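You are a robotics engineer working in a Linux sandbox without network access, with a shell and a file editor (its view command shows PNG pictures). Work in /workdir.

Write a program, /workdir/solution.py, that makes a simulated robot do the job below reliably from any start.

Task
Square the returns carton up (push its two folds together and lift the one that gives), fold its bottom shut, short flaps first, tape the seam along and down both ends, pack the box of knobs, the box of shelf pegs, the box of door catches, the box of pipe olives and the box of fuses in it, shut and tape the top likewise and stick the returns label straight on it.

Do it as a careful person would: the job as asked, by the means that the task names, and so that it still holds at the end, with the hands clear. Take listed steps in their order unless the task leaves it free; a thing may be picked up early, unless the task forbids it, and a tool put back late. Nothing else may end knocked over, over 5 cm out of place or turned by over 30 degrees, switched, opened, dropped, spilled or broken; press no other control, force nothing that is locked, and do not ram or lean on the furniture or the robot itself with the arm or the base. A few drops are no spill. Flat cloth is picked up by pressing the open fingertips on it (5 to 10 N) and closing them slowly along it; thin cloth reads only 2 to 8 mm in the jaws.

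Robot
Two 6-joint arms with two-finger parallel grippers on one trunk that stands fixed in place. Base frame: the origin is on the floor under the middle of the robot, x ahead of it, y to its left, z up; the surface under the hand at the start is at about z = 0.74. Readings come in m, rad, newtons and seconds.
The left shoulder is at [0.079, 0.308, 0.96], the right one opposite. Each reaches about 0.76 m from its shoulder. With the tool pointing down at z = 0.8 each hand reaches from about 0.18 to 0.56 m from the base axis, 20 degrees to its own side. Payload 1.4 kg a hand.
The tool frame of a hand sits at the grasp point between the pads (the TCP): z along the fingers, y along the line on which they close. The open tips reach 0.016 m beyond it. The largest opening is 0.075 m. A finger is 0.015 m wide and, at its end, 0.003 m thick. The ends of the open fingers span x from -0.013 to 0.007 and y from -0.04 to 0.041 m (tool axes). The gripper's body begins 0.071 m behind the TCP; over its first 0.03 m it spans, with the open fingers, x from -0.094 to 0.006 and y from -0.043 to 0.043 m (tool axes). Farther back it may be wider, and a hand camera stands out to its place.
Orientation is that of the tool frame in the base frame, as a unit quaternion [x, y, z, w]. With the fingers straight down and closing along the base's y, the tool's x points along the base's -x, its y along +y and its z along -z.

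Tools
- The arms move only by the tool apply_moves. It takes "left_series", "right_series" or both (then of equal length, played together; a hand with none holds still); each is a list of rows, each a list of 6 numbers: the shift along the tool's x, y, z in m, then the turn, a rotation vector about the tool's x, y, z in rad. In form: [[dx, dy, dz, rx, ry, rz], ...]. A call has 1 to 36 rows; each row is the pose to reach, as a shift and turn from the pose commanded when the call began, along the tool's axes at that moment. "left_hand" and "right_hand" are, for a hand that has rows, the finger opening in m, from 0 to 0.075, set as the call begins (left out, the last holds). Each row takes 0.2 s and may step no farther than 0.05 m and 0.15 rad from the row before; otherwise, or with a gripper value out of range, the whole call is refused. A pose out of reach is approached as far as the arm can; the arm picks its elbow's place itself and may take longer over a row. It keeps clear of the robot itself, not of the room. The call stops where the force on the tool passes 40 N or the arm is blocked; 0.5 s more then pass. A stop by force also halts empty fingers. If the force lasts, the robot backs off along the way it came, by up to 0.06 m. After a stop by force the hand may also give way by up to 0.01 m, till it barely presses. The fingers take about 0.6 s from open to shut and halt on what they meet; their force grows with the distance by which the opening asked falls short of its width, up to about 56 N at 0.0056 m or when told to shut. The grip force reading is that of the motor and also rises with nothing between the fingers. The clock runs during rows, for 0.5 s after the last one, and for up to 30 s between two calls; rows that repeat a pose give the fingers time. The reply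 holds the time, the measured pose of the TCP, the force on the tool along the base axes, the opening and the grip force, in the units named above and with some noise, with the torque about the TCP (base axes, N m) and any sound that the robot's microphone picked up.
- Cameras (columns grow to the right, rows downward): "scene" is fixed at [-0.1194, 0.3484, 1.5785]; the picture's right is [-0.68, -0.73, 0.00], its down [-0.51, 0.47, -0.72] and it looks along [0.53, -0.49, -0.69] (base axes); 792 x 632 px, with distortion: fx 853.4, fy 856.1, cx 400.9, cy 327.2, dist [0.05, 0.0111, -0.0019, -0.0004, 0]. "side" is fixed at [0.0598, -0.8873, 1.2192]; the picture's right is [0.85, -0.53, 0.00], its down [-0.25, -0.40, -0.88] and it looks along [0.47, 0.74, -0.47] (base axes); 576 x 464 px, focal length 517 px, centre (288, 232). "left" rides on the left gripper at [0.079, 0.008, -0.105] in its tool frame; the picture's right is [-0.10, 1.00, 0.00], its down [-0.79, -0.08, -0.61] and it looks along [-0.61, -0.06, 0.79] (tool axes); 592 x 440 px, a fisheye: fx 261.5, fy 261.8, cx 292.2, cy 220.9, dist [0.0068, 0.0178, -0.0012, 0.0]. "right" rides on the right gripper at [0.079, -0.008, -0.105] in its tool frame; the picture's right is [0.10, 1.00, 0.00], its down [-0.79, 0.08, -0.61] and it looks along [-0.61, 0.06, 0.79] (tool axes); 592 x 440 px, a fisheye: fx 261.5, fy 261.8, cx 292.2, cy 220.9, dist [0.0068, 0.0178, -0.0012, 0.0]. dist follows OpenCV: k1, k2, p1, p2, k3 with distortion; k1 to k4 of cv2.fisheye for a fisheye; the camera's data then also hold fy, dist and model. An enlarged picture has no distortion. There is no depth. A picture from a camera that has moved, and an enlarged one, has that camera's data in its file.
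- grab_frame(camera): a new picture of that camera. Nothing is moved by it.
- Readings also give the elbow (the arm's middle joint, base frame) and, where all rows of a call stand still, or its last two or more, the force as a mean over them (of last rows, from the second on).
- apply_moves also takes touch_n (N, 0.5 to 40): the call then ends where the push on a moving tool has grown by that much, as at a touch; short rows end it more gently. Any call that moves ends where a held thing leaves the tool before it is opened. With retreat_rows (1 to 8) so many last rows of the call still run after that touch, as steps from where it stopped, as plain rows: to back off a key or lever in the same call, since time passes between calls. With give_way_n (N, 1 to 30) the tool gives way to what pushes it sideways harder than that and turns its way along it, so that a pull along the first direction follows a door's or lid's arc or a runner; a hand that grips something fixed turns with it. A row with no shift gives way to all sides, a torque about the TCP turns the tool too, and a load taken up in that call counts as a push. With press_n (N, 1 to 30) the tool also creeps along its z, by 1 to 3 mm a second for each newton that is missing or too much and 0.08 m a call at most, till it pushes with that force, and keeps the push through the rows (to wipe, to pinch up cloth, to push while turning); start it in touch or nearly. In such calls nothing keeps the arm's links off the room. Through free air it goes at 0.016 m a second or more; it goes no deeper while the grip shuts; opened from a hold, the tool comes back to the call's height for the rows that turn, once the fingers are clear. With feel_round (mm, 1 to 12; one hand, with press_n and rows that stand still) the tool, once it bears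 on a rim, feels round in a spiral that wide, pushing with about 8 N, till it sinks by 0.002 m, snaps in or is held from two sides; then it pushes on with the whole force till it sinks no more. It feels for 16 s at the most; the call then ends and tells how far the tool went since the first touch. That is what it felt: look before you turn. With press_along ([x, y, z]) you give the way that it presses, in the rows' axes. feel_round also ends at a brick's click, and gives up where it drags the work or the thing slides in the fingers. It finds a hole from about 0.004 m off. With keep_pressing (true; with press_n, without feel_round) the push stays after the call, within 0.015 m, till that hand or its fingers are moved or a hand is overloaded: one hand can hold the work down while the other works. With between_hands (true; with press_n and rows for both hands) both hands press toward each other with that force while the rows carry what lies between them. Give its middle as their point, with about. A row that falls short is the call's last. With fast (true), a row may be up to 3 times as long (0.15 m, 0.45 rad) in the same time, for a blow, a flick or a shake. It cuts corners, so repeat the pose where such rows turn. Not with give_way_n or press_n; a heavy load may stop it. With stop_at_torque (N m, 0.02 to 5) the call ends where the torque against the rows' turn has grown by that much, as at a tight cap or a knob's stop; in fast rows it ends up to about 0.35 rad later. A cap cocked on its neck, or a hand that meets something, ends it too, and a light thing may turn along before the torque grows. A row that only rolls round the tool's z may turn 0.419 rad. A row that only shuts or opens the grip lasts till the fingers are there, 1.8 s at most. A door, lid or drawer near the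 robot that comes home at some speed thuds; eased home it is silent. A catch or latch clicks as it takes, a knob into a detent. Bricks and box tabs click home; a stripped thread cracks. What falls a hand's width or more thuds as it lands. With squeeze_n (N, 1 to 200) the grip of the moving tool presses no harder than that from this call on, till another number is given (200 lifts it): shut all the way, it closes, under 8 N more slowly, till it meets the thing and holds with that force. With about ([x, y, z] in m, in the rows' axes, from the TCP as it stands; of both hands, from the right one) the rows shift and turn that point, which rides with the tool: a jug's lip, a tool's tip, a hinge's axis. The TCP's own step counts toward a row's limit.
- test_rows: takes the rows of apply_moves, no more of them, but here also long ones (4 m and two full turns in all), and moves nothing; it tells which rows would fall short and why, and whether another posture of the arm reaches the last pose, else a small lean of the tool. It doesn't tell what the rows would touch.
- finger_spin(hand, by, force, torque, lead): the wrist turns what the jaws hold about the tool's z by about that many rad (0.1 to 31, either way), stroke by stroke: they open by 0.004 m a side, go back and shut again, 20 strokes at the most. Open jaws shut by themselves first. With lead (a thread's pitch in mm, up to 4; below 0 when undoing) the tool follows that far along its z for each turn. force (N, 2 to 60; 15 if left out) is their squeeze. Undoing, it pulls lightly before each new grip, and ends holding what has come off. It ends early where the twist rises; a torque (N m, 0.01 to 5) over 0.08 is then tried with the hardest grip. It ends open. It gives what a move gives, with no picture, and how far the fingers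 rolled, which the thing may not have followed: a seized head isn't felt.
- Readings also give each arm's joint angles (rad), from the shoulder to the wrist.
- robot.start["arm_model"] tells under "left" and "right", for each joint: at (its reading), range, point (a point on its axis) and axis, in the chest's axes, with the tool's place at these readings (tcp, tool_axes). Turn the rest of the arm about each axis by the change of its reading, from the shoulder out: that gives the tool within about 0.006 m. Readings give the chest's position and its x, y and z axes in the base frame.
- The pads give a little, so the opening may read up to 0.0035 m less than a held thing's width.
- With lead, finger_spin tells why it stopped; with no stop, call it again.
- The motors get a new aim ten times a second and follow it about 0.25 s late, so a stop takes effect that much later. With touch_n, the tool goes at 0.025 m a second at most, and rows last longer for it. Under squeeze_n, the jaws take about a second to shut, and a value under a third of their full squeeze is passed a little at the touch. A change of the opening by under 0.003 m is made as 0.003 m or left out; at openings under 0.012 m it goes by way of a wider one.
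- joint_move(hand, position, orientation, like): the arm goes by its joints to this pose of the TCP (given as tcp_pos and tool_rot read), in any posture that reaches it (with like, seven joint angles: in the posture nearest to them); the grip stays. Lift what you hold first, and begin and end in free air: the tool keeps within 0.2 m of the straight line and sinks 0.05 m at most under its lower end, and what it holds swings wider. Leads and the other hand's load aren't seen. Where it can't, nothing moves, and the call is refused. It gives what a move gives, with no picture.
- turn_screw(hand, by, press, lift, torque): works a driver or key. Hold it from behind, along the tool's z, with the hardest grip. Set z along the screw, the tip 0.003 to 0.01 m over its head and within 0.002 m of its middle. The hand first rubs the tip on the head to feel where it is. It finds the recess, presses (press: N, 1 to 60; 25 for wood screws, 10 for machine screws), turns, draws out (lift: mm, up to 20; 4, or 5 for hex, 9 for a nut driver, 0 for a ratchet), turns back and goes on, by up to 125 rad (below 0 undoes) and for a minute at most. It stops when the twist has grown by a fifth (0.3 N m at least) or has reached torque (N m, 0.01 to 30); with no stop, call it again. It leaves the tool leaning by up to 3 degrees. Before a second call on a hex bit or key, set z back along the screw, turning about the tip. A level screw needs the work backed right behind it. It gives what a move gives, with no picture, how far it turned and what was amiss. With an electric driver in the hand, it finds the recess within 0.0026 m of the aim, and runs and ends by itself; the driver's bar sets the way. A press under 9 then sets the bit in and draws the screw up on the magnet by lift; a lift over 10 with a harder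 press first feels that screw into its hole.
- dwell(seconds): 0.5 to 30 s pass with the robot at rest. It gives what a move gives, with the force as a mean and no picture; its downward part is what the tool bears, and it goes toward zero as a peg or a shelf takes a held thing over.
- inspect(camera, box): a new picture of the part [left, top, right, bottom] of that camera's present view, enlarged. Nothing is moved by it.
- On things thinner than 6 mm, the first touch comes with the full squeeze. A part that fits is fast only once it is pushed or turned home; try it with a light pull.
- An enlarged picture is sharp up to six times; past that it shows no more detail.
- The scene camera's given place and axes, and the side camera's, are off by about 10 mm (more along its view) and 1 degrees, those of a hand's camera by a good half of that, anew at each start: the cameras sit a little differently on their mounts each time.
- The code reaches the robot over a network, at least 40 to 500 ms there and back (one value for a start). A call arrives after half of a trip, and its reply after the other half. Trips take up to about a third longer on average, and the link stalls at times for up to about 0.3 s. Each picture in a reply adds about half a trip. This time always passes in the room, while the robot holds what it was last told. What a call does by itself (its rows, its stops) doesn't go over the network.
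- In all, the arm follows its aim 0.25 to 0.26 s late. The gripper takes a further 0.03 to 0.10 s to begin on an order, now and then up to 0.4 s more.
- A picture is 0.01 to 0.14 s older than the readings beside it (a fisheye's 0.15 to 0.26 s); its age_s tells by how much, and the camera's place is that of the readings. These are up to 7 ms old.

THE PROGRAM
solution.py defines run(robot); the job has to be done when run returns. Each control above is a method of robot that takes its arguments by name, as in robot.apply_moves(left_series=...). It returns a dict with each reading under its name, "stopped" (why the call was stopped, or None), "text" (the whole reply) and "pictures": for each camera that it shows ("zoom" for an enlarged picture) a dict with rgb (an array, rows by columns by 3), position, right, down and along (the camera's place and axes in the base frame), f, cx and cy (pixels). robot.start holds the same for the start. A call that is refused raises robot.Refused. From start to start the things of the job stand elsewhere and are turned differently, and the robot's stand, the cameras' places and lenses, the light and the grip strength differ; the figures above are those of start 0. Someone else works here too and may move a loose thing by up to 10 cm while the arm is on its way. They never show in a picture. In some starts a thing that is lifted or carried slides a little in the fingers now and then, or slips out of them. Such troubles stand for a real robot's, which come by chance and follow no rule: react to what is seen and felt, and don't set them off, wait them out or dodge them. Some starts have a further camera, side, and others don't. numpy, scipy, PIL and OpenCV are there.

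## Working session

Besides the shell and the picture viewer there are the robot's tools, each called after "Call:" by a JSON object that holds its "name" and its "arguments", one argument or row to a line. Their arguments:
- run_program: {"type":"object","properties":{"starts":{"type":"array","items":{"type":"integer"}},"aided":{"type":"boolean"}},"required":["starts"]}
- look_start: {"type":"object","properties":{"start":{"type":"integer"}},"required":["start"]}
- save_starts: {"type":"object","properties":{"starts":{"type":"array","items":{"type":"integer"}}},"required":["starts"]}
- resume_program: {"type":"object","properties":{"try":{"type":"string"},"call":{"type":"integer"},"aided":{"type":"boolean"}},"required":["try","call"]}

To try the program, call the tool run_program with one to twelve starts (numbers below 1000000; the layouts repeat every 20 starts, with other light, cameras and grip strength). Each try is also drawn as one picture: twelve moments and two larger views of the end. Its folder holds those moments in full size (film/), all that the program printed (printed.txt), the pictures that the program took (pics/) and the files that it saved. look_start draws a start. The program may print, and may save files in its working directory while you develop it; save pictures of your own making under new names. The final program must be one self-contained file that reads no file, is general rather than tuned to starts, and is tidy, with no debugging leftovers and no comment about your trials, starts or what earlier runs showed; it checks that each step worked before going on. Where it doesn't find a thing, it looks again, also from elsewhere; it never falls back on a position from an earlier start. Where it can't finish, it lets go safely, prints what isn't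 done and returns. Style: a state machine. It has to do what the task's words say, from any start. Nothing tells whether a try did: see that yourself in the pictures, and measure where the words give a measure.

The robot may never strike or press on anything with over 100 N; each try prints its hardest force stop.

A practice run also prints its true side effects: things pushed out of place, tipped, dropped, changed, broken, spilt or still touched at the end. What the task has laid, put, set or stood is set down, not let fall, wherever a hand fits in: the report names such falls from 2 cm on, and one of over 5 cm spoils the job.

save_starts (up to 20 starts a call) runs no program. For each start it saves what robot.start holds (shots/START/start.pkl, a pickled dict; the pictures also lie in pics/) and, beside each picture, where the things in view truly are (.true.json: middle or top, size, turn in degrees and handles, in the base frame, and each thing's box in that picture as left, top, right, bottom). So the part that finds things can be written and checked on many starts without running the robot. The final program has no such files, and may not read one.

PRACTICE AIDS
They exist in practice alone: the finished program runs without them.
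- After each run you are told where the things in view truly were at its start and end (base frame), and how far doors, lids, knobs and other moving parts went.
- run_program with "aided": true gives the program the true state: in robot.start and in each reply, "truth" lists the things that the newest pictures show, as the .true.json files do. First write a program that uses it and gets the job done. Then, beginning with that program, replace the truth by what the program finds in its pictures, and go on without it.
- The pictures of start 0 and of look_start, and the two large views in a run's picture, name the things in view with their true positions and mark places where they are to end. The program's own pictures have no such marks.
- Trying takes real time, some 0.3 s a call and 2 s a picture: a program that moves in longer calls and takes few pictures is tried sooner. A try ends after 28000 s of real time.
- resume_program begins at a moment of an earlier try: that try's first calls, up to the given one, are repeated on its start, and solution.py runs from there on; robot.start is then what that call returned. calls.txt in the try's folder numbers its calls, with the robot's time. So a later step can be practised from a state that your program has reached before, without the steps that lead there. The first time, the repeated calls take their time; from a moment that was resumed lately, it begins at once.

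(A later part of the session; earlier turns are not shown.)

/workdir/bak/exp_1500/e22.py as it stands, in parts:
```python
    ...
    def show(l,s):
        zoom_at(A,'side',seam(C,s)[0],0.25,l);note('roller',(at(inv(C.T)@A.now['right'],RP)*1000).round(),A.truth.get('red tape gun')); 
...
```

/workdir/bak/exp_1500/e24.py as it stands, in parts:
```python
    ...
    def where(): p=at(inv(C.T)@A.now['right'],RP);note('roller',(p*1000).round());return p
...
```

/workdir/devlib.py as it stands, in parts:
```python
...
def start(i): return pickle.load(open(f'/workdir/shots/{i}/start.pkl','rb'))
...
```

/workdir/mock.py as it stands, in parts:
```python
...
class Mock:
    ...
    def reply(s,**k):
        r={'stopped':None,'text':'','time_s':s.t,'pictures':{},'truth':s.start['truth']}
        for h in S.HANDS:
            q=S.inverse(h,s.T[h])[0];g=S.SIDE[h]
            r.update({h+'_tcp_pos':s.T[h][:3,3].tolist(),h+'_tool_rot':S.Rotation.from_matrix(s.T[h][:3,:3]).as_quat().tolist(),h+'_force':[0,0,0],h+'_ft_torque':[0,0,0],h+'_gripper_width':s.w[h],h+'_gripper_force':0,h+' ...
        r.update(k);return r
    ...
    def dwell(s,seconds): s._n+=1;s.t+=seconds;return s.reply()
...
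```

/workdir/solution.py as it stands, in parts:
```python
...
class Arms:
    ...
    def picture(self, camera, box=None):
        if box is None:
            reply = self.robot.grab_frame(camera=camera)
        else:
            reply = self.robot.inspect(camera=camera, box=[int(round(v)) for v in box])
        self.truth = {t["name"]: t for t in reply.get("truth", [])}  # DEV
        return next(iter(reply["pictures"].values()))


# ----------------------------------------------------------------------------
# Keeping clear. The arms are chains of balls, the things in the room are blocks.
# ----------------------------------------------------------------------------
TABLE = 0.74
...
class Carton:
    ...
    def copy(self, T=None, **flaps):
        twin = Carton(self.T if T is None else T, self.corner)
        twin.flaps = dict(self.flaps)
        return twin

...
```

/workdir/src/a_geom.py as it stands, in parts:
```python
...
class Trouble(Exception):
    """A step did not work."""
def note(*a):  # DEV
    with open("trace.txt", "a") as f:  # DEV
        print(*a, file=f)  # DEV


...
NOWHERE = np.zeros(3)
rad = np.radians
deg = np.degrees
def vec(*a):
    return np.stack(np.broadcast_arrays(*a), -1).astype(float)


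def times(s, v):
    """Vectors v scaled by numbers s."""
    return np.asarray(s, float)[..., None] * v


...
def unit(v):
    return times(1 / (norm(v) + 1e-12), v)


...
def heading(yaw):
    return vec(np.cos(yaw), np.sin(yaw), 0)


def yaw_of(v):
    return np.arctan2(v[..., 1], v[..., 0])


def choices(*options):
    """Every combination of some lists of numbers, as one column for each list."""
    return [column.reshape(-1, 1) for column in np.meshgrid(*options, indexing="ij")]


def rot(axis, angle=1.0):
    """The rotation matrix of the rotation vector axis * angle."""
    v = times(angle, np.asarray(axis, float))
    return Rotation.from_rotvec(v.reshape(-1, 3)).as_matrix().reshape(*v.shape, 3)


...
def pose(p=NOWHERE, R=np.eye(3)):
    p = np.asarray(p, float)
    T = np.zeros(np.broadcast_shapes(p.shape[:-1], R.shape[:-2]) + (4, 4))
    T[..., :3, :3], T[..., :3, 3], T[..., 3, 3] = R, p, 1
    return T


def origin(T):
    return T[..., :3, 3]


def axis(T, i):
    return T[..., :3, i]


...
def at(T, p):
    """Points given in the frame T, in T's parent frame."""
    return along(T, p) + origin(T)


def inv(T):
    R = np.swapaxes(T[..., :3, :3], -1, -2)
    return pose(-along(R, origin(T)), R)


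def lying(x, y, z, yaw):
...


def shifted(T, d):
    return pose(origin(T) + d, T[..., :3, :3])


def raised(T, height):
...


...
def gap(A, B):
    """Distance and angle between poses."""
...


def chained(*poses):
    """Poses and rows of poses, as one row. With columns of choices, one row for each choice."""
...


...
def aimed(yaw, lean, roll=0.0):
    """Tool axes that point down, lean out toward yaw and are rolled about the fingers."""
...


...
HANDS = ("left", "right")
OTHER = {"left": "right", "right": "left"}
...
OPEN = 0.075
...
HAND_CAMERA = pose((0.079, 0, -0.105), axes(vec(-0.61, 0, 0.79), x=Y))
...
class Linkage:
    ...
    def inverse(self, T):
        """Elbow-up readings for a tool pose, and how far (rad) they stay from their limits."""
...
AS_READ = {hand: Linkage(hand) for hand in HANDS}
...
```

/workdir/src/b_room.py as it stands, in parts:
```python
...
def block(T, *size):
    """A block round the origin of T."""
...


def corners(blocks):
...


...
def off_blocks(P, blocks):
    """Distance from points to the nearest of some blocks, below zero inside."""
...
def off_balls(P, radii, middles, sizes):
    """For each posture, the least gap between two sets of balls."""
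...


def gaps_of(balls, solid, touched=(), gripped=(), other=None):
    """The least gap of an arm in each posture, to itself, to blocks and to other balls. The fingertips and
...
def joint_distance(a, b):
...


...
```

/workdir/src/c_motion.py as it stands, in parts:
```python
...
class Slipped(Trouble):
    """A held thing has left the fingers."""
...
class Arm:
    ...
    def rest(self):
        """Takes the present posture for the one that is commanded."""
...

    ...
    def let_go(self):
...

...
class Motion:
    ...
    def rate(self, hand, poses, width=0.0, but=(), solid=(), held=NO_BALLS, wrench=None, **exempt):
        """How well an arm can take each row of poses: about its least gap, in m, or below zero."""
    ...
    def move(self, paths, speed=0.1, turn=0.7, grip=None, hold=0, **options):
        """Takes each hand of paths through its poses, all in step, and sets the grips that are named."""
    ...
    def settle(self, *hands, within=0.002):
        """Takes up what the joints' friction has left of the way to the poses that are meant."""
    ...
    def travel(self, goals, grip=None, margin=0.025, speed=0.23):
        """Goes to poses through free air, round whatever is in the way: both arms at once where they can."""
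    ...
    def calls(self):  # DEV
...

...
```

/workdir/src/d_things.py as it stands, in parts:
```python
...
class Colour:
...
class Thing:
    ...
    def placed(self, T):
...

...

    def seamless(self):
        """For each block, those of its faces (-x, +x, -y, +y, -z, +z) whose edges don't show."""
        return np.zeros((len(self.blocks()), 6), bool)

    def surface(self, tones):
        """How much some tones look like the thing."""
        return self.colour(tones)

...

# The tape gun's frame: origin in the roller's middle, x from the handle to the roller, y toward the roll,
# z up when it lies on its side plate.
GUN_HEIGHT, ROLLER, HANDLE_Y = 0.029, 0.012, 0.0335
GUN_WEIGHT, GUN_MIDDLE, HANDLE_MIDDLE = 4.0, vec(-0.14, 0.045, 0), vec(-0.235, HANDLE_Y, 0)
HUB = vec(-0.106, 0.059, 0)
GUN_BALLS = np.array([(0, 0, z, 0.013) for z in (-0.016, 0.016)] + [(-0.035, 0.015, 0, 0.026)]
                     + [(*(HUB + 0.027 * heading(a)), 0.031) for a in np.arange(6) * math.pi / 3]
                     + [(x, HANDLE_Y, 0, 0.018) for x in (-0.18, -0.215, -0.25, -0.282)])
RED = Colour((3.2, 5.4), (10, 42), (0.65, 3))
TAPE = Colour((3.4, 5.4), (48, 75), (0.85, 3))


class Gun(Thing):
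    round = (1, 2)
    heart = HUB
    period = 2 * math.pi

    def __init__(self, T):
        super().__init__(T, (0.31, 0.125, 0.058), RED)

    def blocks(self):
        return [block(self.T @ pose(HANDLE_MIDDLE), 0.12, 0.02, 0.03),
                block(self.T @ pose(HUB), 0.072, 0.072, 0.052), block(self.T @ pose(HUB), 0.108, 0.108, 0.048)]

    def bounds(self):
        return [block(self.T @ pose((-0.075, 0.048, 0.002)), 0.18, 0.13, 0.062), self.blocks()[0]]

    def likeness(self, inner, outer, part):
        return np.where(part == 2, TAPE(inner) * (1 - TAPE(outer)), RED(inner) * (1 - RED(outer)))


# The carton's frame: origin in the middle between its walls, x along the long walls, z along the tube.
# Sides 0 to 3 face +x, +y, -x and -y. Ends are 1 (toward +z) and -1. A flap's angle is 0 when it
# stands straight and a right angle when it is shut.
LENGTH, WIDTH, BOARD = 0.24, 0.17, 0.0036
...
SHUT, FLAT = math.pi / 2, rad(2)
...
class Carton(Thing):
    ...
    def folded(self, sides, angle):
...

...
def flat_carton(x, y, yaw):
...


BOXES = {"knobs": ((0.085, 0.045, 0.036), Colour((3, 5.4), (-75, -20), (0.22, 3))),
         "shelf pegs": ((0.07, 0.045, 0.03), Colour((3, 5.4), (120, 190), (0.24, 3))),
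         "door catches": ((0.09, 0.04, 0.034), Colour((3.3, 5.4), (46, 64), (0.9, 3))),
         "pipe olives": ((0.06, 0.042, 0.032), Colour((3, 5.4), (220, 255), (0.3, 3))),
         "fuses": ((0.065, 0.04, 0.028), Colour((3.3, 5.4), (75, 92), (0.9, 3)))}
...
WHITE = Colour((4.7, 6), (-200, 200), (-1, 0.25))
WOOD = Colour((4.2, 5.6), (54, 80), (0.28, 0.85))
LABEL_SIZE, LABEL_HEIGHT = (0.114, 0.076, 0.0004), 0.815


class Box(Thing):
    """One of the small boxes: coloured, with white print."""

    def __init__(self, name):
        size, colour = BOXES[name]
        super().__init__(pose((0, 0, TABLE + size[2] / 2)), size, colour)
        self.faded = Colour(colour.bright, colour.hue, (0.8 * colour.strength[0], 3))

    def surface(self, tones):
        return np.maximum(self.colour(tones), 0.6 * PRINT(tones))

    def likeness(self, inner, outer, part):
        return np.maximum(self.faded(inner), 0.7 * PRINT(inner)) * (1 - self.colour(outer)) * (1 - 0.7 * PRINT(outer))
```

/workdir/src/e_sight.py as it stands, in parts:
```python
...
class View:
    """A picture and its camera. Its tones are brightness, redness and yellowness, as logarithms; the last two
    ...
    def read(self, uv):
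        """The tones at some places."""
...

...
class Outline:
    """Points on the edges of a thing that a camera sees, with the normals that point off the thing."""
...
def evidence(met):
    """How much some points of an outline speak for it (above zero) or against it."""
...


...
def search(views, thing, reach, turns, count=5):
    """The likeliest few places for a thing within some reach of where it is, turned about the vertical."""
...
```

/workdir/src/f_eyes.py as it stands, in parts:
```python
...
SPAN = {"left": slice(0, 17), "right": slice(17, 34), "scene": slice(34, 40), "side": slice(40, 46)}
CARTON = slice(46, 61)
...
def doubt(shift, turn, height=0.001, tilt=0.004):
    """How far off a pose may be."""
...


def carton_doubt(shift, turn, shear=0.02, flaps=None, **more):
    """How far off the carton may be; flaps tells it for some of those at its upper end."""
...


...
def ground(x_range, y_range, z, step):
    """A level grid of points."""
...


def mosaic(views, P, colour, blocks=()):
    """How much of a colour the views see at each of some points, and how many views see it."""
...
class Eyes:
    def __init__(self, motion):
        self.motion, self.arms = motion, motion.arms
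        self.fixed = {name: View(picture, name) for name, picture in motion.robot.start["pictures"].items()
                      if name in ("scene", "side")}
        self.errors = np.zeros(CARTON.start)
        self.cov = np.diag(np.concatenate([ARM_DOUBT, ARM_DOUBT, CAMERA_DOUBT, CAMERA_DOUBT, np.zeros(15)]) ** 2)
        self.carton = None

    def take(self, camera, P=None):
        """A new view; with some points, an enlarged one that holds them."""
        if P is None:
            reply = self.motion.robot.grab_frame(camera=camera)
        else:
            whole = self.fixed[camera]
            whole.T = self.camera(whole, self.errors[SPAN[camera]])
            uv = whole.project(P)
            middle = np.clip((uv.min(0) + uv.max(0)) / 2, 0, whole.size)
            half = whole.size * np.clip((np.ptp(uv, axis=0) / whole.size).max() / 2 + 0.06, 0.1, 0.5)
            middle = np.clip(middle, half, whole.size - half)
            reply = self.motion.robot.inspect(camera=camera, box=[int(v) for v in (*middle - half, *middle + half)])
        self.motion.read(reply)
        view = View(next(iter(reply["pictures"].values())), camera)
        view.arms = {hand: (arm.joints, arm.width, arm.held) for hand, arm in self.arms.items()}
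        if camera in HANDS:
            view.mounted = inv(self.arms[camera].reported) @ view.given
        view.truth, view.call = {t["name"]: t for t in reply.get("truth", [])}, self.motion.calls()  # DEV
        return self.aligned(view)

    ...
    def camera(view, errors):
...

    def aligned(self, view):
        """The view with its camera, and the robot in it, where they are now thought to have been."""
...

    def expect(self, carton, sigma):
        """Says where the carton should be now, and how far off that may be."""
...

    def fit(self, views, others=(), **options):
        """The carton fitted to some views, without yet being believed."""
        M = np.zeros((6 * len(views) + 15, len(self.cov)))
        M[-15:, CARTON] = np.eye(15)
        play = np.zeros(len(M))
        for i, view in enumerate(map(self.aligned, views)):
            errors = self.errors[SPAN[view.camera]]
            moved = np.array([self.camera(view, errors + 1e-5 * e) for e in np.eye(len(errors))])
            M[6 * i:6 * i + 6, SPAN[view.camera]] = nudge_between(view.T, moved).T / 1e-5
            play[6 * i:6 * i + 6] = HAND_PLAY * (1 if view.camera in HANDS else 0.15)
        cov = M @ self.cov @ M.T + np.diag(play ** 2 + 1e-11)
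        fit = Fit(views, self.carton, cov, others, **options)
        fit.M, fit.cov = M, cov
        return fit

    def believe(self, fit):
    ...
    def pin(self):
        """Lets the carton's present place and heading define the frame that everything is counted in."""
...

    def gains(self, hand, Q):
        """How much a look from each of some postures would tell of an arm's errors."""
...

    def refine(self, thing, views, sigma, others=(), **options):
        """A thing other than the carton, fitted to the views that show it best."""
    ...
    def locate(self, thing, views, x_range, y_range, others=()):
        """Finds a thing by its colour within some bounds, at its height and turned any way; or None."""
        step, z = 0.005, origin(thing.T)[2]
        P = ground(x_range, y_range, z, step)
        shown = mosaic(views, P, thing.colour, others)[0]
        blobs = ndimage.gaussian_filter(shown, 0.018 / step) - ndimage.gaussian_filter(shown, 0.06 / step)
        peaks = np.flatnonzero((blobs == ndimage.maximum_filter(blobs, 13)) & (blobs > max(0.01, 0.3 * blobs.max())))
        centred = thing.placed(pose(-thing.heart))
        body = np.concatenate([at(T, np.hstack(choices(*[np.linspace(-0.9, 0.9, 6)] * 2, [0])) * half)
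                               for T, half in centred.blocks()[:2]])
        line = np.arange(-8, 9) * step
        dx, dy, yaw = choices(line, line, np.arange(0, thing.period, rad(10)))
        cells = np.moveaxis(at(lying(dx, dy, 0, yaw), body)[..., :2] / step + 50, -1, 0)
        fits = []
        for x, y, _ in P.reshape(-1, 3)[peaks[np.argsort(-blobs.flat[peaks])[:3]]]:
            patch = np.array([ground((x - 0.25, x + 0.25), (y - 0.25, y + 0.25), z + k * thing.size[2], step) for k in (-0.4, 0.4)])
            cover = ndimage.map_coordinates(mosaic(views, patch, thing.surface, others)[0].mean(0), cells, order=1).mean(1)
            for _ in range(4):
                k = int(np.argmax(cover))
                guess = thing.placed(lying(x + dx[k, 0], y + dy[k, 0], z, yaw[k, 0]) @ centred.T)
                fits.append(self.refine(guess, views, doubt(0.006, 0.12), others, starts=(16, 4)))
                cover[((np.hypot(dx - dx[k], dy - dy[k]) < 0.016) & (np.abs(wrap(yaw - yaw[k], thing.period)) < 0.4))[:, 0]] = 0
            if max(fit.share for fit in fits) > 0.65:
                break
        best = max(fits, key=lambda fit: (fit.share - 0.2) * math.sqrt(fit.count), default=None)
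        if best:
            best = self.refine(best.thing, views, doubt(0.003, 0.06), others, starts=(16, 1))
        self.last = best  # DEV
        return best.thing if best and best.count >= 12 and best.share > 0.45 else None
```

View /workdir/tmp/a.png

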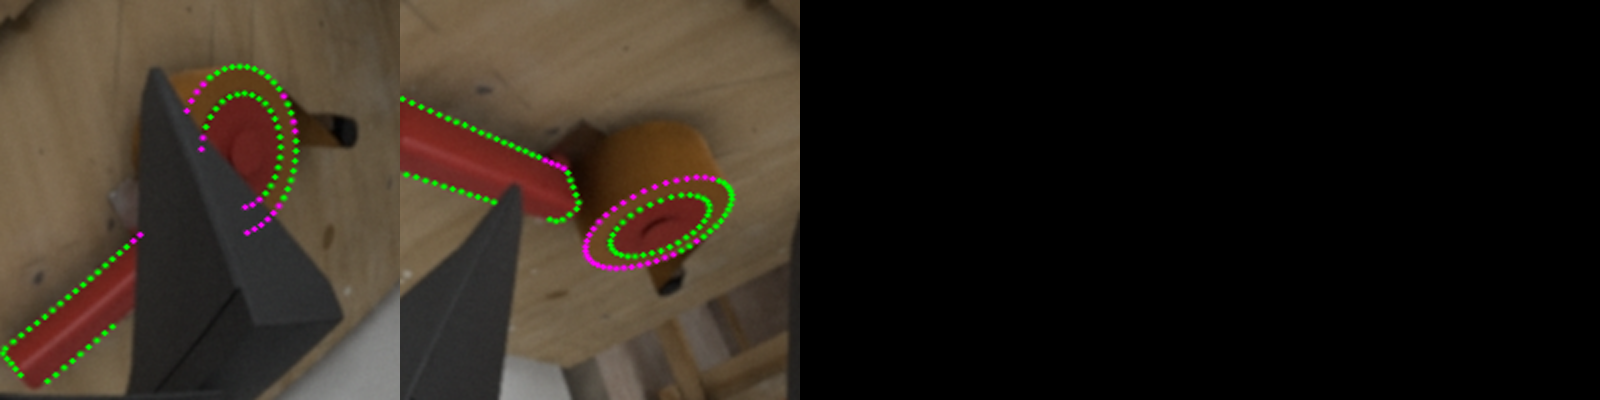

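```bash
cd /workdir && python3 - <<'E'
s=open('src/d_things.py').read()
a=s.index('# The tape gun');b=s.index("# The carton's frame")
s=s[:a]+'''# The tape gun's frame: origin in the roller's middle, x from the handle to the roller, y toward the roll,
# z up when it lies on its side plate.
GUN_HEIGHT, ROLLER = 0.029, 0.012
GUN_MIDDLE, HANDLE, HUB = vec(-0.14, 0.045, 0), vec(-0.233, 0.0335, 0), vec(-0.106, 0.059, 0)
RED = Colour((3.2, 5.4), (20, 44), (0.7, 3))
TAPE = Colour((3.4, 5.4), (54, 74), (0.78, 3))


class Gun(Thing):
    round = (1, 2)
    heart = HUB
    period = 2 * math.pi
    weight, middle, squeeze = 4.0, GUN_MIDDLE, 200

    def __init__(self):
        super().__init__(pose((0, 0, TABLE + GUN_HEIGHT)), (0.31, 0.02, 0.058), RED)

    def blocks(self):
        return [block(self.T @ pose(HANDLE), 0.124, 0.019, 0.028),
                block(self.T @ pose(HUB), 0.073, 0.073, 0.05), block(self.T @ pose(HUB), 0.1075, 0.1075, 0.048)]

    def bounds(self):
        return [block(self.T @ pose(HANDLE), 0.124, 0.02, 0.03), block(self.T @ pose((-0.072, 0.05, 0)), 0.168, 0.124, 0.058)]

    def balls(self):
        return np.array([(0, 0, z, 0.013) for z in (-0.016, 0.016)] + [(-0.035, 0.015, 0, 0.026)]
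                        + [(*(HUB + 0.027 * heading(a)), 0.031) for a in np.arange(6) * math.pi / 3]
                        + [(x, HANDLE[1], 0, 0.018) for x in (-0.18, -0.215, -0.25, -0.282)])

    def likeness(self, inner, outer, part):
        return np.where(part == 2, TAPE(inner), RED(inner) * (1 - RED(outer)))


'''+s[b:]
s=s.replace('''    def seamless(self):
        """For each''','''    def bounds(self):
        """Blocks to keep clear of; the first is the part that is gripped."""
        return self.blocks()

    def seamless(self):
        """For each''')
s=s.replace('''    """One of the small boxes: coloured, with white print."""
''','''    """One of the small boxes: coloured, with white print."""
    weight, middle, squeeze = 1.0, NOWHERE, 15
''').replace('''    def surface(self, tones):
        return np.maximum(self.colour(tones), 0.6''','''    def balls(self):
        return np.array([(k * (self.size[0] / 2 - 0.017), 0, 0, 0.024) for k in (-1, 0, 1)])

    def surface(self, tones):
        return np.maximum(self.colour(tones), 0.6''')
s=s.replace('''LABEL_SIZE, LABEL_HEIGHT = (0.114, 0.076, 0.0004), 0.815
''','')
s+='''

class Label(Thing):
    """The label on its feeder. Its x runs from the end that stands out to the end that sticks."""

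    def __init__(self):
        super().__init__(pose((0, 0, TABLE + 0.075)), (0.114, 0.076, 0.0004), WHITE)

    def bounds(self):
        return [self.blocks()[0], block(self.T @ pose((0.026, 0, -0.038)), 0.106, 0.12, 0.074)]
'''
open('src/d_things.py','w').write(s)
s=open('src/f_eyes.py').read()
s=s.replace('''        self.fixed = {name: View(picture, name) for name, picture in motion.robot.start["pictures"].items()
                      if name in ("scene", "side")}
''','').replace('''        self.carton = None

''','''        self.carton = None
        pictures = motion.robot.start["pictures"]
        self.fixed = {name: self.view(pictures[name], name) for name in ("scene", "side") if name in pictures}
        if self.fixed.get("side") and getattr(motion.robot, "no_side", False): del self.fixed["side"]  # DEV

''')
s=s.replace('''            whole = self.fixed[camera]
            whole.T = self.camera(whole, self.errors[SPAN[camera]])
''','''            whole = self.aligned(self.fixed[camera])
''')
s=s.replace('''        view = View(next(iter(reply["pictures"].values())), camera)
''','''        self.truth = {t["name"]: t for t in reply.get("truth", [])}  # DEV
        return self.view(next(iter(reply["pictures"].values())), camera)

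    def view(self, picture, camera):
        view = View(picture, camera)
''').replace('''view.truth, view.call = {t["name"]: t for t in reply.get("truth", [])}, self.motion.calls()  # DEV''','''view.call = self.motion.calls()  # DEV''')
s=s.replace("best.share > 0.45","best.share > 0.33")
open('src/f_eyes.py','w').write(s)
E
cat > src/g_bench.py <<'E'


# ----------------------------------------------------------------------------
# What all steps share: looking, making way, picking up and putting down.
# ----------------------------------------------------------------------------
class Moved(Trouble):
    """A thing is not where it was when the step was planned."""


def best(score, why, least=0.0):
    """The index of the best of some choices, if that is good enough."""
    k = int(np.argmax(score))
    note(f"  plan {why}: {score[k]:.4f} ({int((score > least).sum())} of {len(score)})")  # DEV
    if score[k] < least:
        raise Trouble(f"the arms can't {why}")
    return k


def hovering(T, by=0.06):
    """A tool drawn off its work, half up and half back."""
    return shifted(T, times(by, unit(Z - axis(T, 2))))


def gazes(target, distances):
    """Tool poses from which a hand's camera has a point in plain sight, beside the fingers."""
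    azimuth, height, roll, far = choices(rad(np.arange(0, 360, 20)), rad([28, 42, 56, 70, 84]),
                                         rad(np.arange(0, 360, 30)), distances)
    ray = aimed(azimuth, math.pi / 2 - height, roll)
    return pose(target - times(far, ray[..., 2]), ray @ rot(X, rad(-22))) @ inv(HAND_CAMERA)


class Bench(Motion):
    """The robot at its bench, and what it knows of the things there."""

    def __init__(self, robot):
        super().__init__(robot)
        self.eyes = Eyes(self)
        self.things = {}
        self.holding = {}

    @property
    def carton(self):
        return self.eyes.carton

    def enter(self, name, thing):
        """Notes where a thing lies."""
        self.things[name] = thing
        self.room[name] = thing.bounds()

    def screens(self, *but):
        """What may hide a thing from a camera."""
        return self.blocks((*FIXTURES, "card", "unseen", *but))

    def swept(self, hand, poses, width=0.0):
        """The balls of an arm in all of some poses."""
        middles, radii = self.arms[hand].balls(self.arms[hand].linkage.inverse(poses.reshape(-1, 4, 4))[0], width)
        return middles.reshape(-1, 3), np.tile(radii, len(middles))

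    def vantage(self, hand, target, other, distances=(0.3, 0.38, 0.46), worth=None):
        """A pose near the present one from which to look at a point, clear of the other arm's balls."""
        arm = self.arms[hand]
        poses = gazes(target, distances)
        room = self.rate(hand, poses, arm.width, held=arm.held, other=other)
        Q = arm.linkage.inverse(poses[:, 0])[0]
        score = 60 * np.minimum(room, 0.03) - 0.5 * joint_distance(Q, arm.joints) + 0.8 * axis(poses[:, 0], 2) @ -Z
        if worth:
            score[room > 0.01] += worth(Q[room > 0.01], poses[room > 0.01, 0])
        return poses[best(np.where(room > 0.01, score + 100, -1), "get a view"), 0]

    def approach(self, hand, poses, width=None, margin=0.025):
        """Takes a hand to the first of some poses, and the other arm out of the way of all of them."""
        idle = self.arms[OTHER[hand]]
        swept = self.swept(hand, poses, max(self.arms[hand].width, width or 0))
        goals = {hand: poses.reshape(-1, 4, 4)[0]}
        if off_balls(*idle.balls(), *swept) < 0.04 or gaps_of(idle.balls(), self.blocks(FIXTURES)) < 0.02:
            goals = {idle.hand: self.vantage(idle.hand, origin(self.carton.T), (swept[0], swept[1] + 0.02)), **goals}
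        self.travel(goals, None if width is None else {hand: width}, margin)

    def stand_back(self, target=None, hands=HANDS):
        """Takes hands to where they see the carton, or a point."""
        target = origin(self.carton.T) if target is None else target
        goals = {}
        for hand in hands:
            other = OTHER[hand]
            balls = self.swept(other, goals[other], OPEN) if other in goals else self.arms[other].balls()
            side = 1 if hand == "left" else -1
            goals[hand] = self.vantage(hand, target, balls, worth=lambda Q, T: 3 * np.minimum(
                side * (origin(T)[:, 1] - target[1]), 0.2))
        self.travel(goals)

    def views(self, P, hands=HANDS):
        """New views of some points, from the fixed cameras and from the hands that face them."""
        views = [self.eyes.take(name, P) for name in self.eyes.fixed]
        for arm in map(self.arms.get, hands):
            rays = unit(at(inv(arm.linkage.camera(arm.joints)), P))
            if np.mean((rays[:, 2] > 0.55) & (rays[:, 1] < 0.3)) > 0.15:
                views.append(self.eyes.take(arm.hand))
        return views

    def watch(self, hands=HANDS, shapes=None):
        """Looks at the carton. Where it isn't as expected, searches for it, also in other shapes."""
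        views, others = self.views(corners(self.carton.blocks()), hands), self.screens("carton")
        fit = self.eyes.fit(views, others)
        self.show("watch", views, fit)  # DEV
        if fit.share < 0.55:
            views = [self.eyes.take(name) for name in self.eyes.fixed] + [view for view in views if view.camera in HANDS]
            fit = self.seek(views, others, shapes or [self.carton], fit)
        fit = self.unfold(views, others, fit)
        if fit.share < 0.5 or fit.count < 40:
            raise Trouble("the carton isn't seen")
        self.eyes.believe(fit)
        self.views_seen = views

    def seek(self, views, others, shapes, fit):
        """The best fit of the carton in any of some shapes, anywhere near."""
        loose = carton_doubt(0.01, 0.06, 0.05, dict.fromkeys(range(4), 0.15), height=0.003)
        known = self.eyes.carton, self.eyes.cov.copy()
        for shape in shapes:
            for guess in search(views[-3:], shape, 0.14, rad(np.arange(-36, 37, 4)), 3):
                self.eyes.expect(guess, loose)
                trial = self.eyes.fit(views, others, starts=(16, 4))
                if trial.evidence > fit.evidence + 10:
                    fit, known = trial, (guess, self.eyes.cov.copy())
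        self.eyes.carton, self.eyes.cov = known
        self.show("seek", views, fit)  # DEV
        return fit

    def unfold(self, views, others, fit):
        """A better fit, where one of the upper flaps stands otherwise than it was thought to."""
        met, carton = np.concatenate(fit.met), fit.thing
        for side in range(4):
            own = met[fit.part == 3 * side + 1]
            if len(own) < 6 or np.mean(own > 0.3) > 0.45:
                continue
            angles = rad(np.arange(-20, 116, 4))
            scores = [sum(evidence(Outline(view, carton.folded([side], angle), others).met(1.5)) for view in views)
                      for angle in angles]
            carton = carton.folded([side], angles[int(np.argmax(scores))])
        if max(abs(angle - fit.thing.flaps[key]) for key, angle in carton.flaps.items()) < rad(6):
            return fit
        known = self.eyes.carton, self.eyes.cov.copy()
        self.eyes.expect(carton, carton_doubt(0.004, 0.03, 0.03, dict.fromkeys(range(4), 0.06), height=0.002))
        trial = self.eyes.fit(views, others, starts=(8, 1))
        self.show("unfold", views, trial)  # DEV
        if trial.evidence > fit.evidence + 5:
            return trial
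        self.eyes.carton, self.eyes.cov = known
        return fit

    def confirm_carton(self, hands=HANDS):
        """Looks at the carton once more before touching it."""
        before = self.carton.T
        self.eyes.loosen(carton_doubt(0.003, 0.015, 0.005))
        self.watch(hands)
        distance, angle = gap(before, self.carton.T)
        if distance > 0.02 or angle > 0.15:
            raise Moved("the carton has moved")

    def find(self, name):
        """Searches the table for a thing, from one place after another."""
        thing = self.things[name]
        middle = at(thing.T, thing.heart)
        self.room.pop(name, None)
        for reach, offset in ((0.15, None), (0.2, NOWHERE), (0.7, 0.15 * Y), (0.7, -0.15 * Y)):
            if offset is not None:
                hand = "left" if middle[1] + offset[1] > -0.1 else "right"
                self.travel({hand: self.vantage(hand, middle + offset, self.arms[OTHER[hand]].balls())})
            views = [self.eyes.take(camera) for camera in (*self.eyes.fixed, *HANDS)]
            spans = [np.clip(middle[i] + vec(-reach, reach), *limits) for i, limits in enumerate(self.table)]
            found = self.eyes.locate(thing, views, *spans, self.screens())
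            self.show("find " + name, views, self.eyes.last)  # DEV
            if found:
                return self.enter(name, found)
        self.room[name] = thing.bounds()
        raise Trouble(f"the {name} can't be found")

    def confirm(self, name, hand):
        """Looks at a thing from close by, before it is touched or after it has been put down."""
        thing = self.things[name]
        views = self.views(corners(thing.bounds()), [hand])
        fit = self.eyes.refine(thing, views, doubt(0.005, 0.1), self.screens(name), starts=(30, 4, 1))
        self.show("confirm " + name, views, fit)  # DEV
        if fit.share > 0.38 and fit.count >= 12:
            self.enter(name, fit.thing.placed(level(fit.thing.T, origin(thing.T)[2])))
        else:
            self.find(name)
        distance, angle = gap(thing.T, self.things[name].T)
        return distance < 0.02 and angle < 0.3

    def pick(self, hand, name, grip, opening, skew=0.0):
        """Takes a thing with the tool at a pose in the thing's frame; a skewed grip turns it into line."""
        def place():
            return self.things[name].T @ pose(R=rot(Z, skew))

        self.approach(hand, chained(hovering(place() @ grip, 0.07), place() @ grip), opening)
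        if not self.confirm(name, hand):
            raise Moved(f"the {name} has moved")
        thing, arm, T = self.things[name], self.arms[hand], place() @ grip
        self.move({hand: chained(hovering(T, 0.045), T)})
        self.settle(hand)
        self.grip({hand: 0}, squeeze_n=thing.squeeze)
        width = abs(axis(grip, 1) @ (thing.size * (1, 1, 0)))
        if abs(arm.width - width) > 0.008:
            raise Trouble(f"the {hand} hand has missed the {name}")
        balls = thing.balls()
        arm.take(thing.weight, at(inv(grip), thing.middle), np.column_stack([at(inv(grip), balls[:, :3]), balls[:, 3]]))
        self.holding[hand] = name, grip, arm.width
        del self.room[name]
        self.move({hand: hovering(T, 0.05)})
        self.check_hold(hand)

    def check_hold(self, hand):
        name, _, width = self.holding[hand]
        if self.arms[hand].width < width - 0.008:
            raise Slipped(f"the {name} has left the {hand} hand")

    def release(self, hand, place, opening):
        """Opens the hand where the thing that it holds has come to rest."""
        name = self.holding.pop(hand)[0]
        self.arms[hand].let_go()
        self.grip({hand: opening})
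        self.enter(name, self.things[name].placed(place))

    def put(self, hand, place, opening):
        """Sets what a hand holds on the table."""
        name, grip, _ = self.holding[hand]
        T = place @ grip
        self.approach(hand, chained(hovering(T, 0.05), T), margin=0.018)
        self.check_hold(hand)
        self.move({hand: chained(raised(T, 0.02), raised(T, 0.008))})
        self.move({hand: raised(T, -0.003)}, speed=0.04)
        self.release(hand, place, opening)
        self.move({hand: chained(hovering(T, 0.03), hovering(T, 0.07))}, speed=0.15, hold=1)
        self.confirm(name, hand)

    def free_places(self, thing, places, margin, but=(), also=()):
        """Which of some places for a thing lie on the table, with a margin to everything else."""
        P = np.concatenate([at(T, np.hstack(choices(*[np.linspace(-1, 1, 5)] * 2, [0])) * half)
                            for T, half in thing.placed(pose()).bounds()])
        P = at(places[:, None], P)
        on = np.all([(P[..., i] > low + 0.005) & (P[..., i] < high - 0.005) for i, (low, high) in enumerate(self.table)], (0, 2))
        on[on] = off_blocks(P[on], [*self.blocks((*FIXTURES, *but)), *also]).min(1) > margin
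        return on
E
python3 - <<'E'
s=open('/workdir/src/a_geom.py').read()
s=s.replace('''def shifted(T, d):''','''def level(T, z):
    """A pose set level at some height, with the heading of its x."""
    return lying(*origin(T)[:2], z, yaw_of(axis(T, 0)))


def shifted(T, d):''')
open('/workdir/src/a_geom.py','w').write(s)
s=open('/workdir/src/f_eyes.py').read()
s=s.replace('''    def fit(self, views''','''    def loosen(self, sigma):
        self.cov[CARTON, CARTON] += np.diag(sigma ** 2)

    def fit(self, views''')
s=s.replace("return best.thing if best and best.count >= 12 and best.share > 0.33 else None","return thing.placed(level(best.thing.T, z)) if best and best.count >= 12 and best.share > 0.33 else None")
open('/workdir/src/f_eyes.py','w').write(s)
E
cat > src/h_survey.py <<'E'


# ----------------------------------------------------------------------------
# The survey: the flat carton shows the arms' errors, then everything else is found.
# ----------------------------------------------------------------------------
GUN, LABEL = "tape gun", "label"
WORK_AREA = (0.1, 0.9), (-0.9, 0.45)


def step_in(profile, places, low, high):
    """Where, between two bounds, a profile rises most."""
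    rise = np.correlate(np.pad(profile, 8, "edge"), np.sign(np.arange(-8, 9)), "valid")
    return float(places[np.argmax(np.where((places > low) & (places < high), rise, -np.inf))])


class Surveying(Bench):
    def survey(self):
        self.eyes = Eyes(self)
        self.room = {**FIXTURES, "unseen": [block(pose((0.7, 0, TABLE)), 1.1, 3, 0.2), block(pose((0.9, 0, 1)), 0.56, 3, 0.6)]}
        for arm in self.arms.values():
            arm.linkage = AS_READ[arm.hand]
        self.find_flat_carton()
        views = self.calibrate()
        views += self.overview(vec(0.45, 0.14, TABLE), vec(0.48, -0.58, TABLE))
        views += [self.eyes.take(name) for name in self.eyes.fixed]
        for view in views[-len(self.eyes.fixed):]:
            if not self.learn_from(view) and view.camera == "scene" and len(Outline(view, self.carton).uv) > 60:
                raise Moved("the carton has moved")
        self.eyes.pin()
        del self.room["unseen"]
        self.find_table([self.eyes.aligned(view) for view in views])
        self.find_things(views)

    def find_flat_carton(self):
        for attempt in range(2):
            view = self.eyes.take("scene")
            fits = []
            for guess in search([view], flat_carton(0.45, -0.25, -SHUT), 0.26, rad(np.arange(-49, 50, 3.5))):
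                self.eyes.expect(guess, carton_doubt(0.03, 0.04, 0.003, dict.fromkeys(range(4), 0.01)))
                fits.append((self.eyes.fit([view], starts=(24, 4, 1)), guess))
            fit, guess = max(fits, key=lambda pair: pair[0].evidence)
            self.show("flat", [view], fit)  # DEV
            if fit.share > 0.65 and fit.count > 50:
                return self.eyes.believe(fit)
            self.travel({hand: pose((0.2, 0.55 * side, 1.0), aimed(side, 0.3)) for hand, side in zip(HANDS, (1, -1))})
        raise Trouble("the carton isn't seen")

    def learn_from(self, view):
        fit = self.eyes.fit([view], starts=(100, 10, 1))
        self.show("learn", [view], fit)  # DEV
        good = fit.count > 45 and fit.share > 0.62
        if good:
            self.eyes.believe(fit)
        return good

    def calibrate(self):
        """Looks at the carton from the postures that tell most of the arms' errors."""
        views, learnt = [], dict.fromkeys(HANDS, 0)
        for turn in range(9):
            goals = {}
            for hand in HANDS[::1 if turn % 2 else -1]:
                side = 1 if hand == "left" else -1
                target = origin(self.carton.T) + 0.05 * side * Y
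                other = self.swept(OTHER[hand], goals[OTHER[hand]], OPEN) if goals else None
                goals[hand] = self.vantage(hand, target, other, (0.27, 0.35, 0.43), lambda Q, T: (
                    (0.5 if turn else 0.05) * self.eyes.gains(hand, Q)
                    + 20 * np.minimum(side * (origin(T)[:, 1] - target[1]) - 0.02, 0)))
            self.travel(goals)
            self.robot.dwell(seconds=0.5)
            for hand in HANDS:
                views.append(self.eyes.take(hand))
                learnt[hand] += self.learn_from(views[-1])
            if min(learnt.values()) >= 5:
                return views
        raise Trouble("the hands' cameras don't make out the carton")

    def overview(self, *targets):
        """A view of a point from each hand."""
        left = self.vantage("left", targets[0], None, (0.34, 0.42), lambda Q, T: 3 * axis(T, 2) @ -Z)
        right = self.vantage("right", targets[1], self.swept("left", left, OPEN), (0.34, 0.42), lambda Q, T: 3 * axis(T, 2) @ -Z)
        self.travel({"left": left, "right": right})
        views = [self.eyes.take(hand) for hand in HANDS]
        for view in views:
            self.learn_from(view)
        return views

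    def find_table(self, views):
        """Finds the table's front edge and its ends, and the card that stands on it."""
        P = ground(*WORK_AREA, TABLE, 0.005)
        xs, ys = P[:, 0, 0], P[0, :, 1]
        wood = mosaic(views, P, WOOD)[0]
        middle = origin(self.carton.T)
        front = step_in(wood[:, np.abs(ys - middle[1]) < 0.45].mean(1), xs, 0, middle[0] - 0.02)
        across = wood[(xs > front + 0.02) & (xs < front + 0.35)].mean(0)
        self.table = (front, 0.9), (step_in(across, ys, -1, middle[1] - 0.35), step_in(-across, ys, middle[1] + 0.35, 1))
        parts, count = ndimage.label((mosaic(views, P, WHITE)[0] > 0.55) & (P[..., 0] > middle[0] + 0.1)
                                     & (np.abs(P[..., 1] - middle[1]) < 0.4))
        card = parts == 1 + np.argmax(np.bincount(parts.ravel(), minlength=2)[1:])
        wide = np.flatnonzero(card.sum(0) > 2)
        if len(wide) > 20:
            x, y = xs[card[:, wide].argmax(0)], ys[wide]
            half = len(y) // 3
            slope = np.median((x[half:] - x[:-half]) / (y[half:] - y[:-half]))
            y = y[np.abs(x - slope * y - np.median(x - slope * y)) < 0.02][[0, -1]].mean(), np.median(x - slope * y)
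            foot = lying(y[1] + slope * y[0], y[0], TABLE, -math.atan(slope))
            self.room["card"] = [block(foot @ pose(R=rot(Y, rad(12))) @ pose((0.1, 0, 0.16)), 0.2, 0.46, 0.36)]
            note("card", origin(foot).round(3), deg(-math.atan(slope)).round())  # DEV
        note("table", np.round(self.table, 3).tolist())  # DEV

    def find_things(self, views):
        middle = origin(self.carton.T)
        (front, back), (right, left) = self.table
        wanted = [(GUN, Gun(), (right, middle[1] - 0.1))] + [(name, Box(name), (middle[1], left)) for name in BOXES]
        for name, thing, across in wanted + [(LABEL, Label(), (middle[1] + 0.1, left))]:
            found = self.eyes.locate(thing, views, (front, back), across, self.blocks((*FIXTURES, "carton")))
            self.show("locate " + name, views, self.eyes.last)  # DEV
            if found:
                self.enter(name, found)
            else:
                self.things[name] = thing.placed(shifted(thing.T, vec(middle[0], np.mean(across), 0)))
        for name in [name for name in self.things if name not in self.room]:
            self.find(name)
        self.gun_home = self.things[GUN].T

    def enter(self, name, thing):
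        if name == LABEL and axis(thing.T, 0)[0] < 0:
            thing = thing.placed(thing.T @ pose(R=rot(Z, math.pi)))
        super().enter(name, thing)
E
```

```text
(no output)
```

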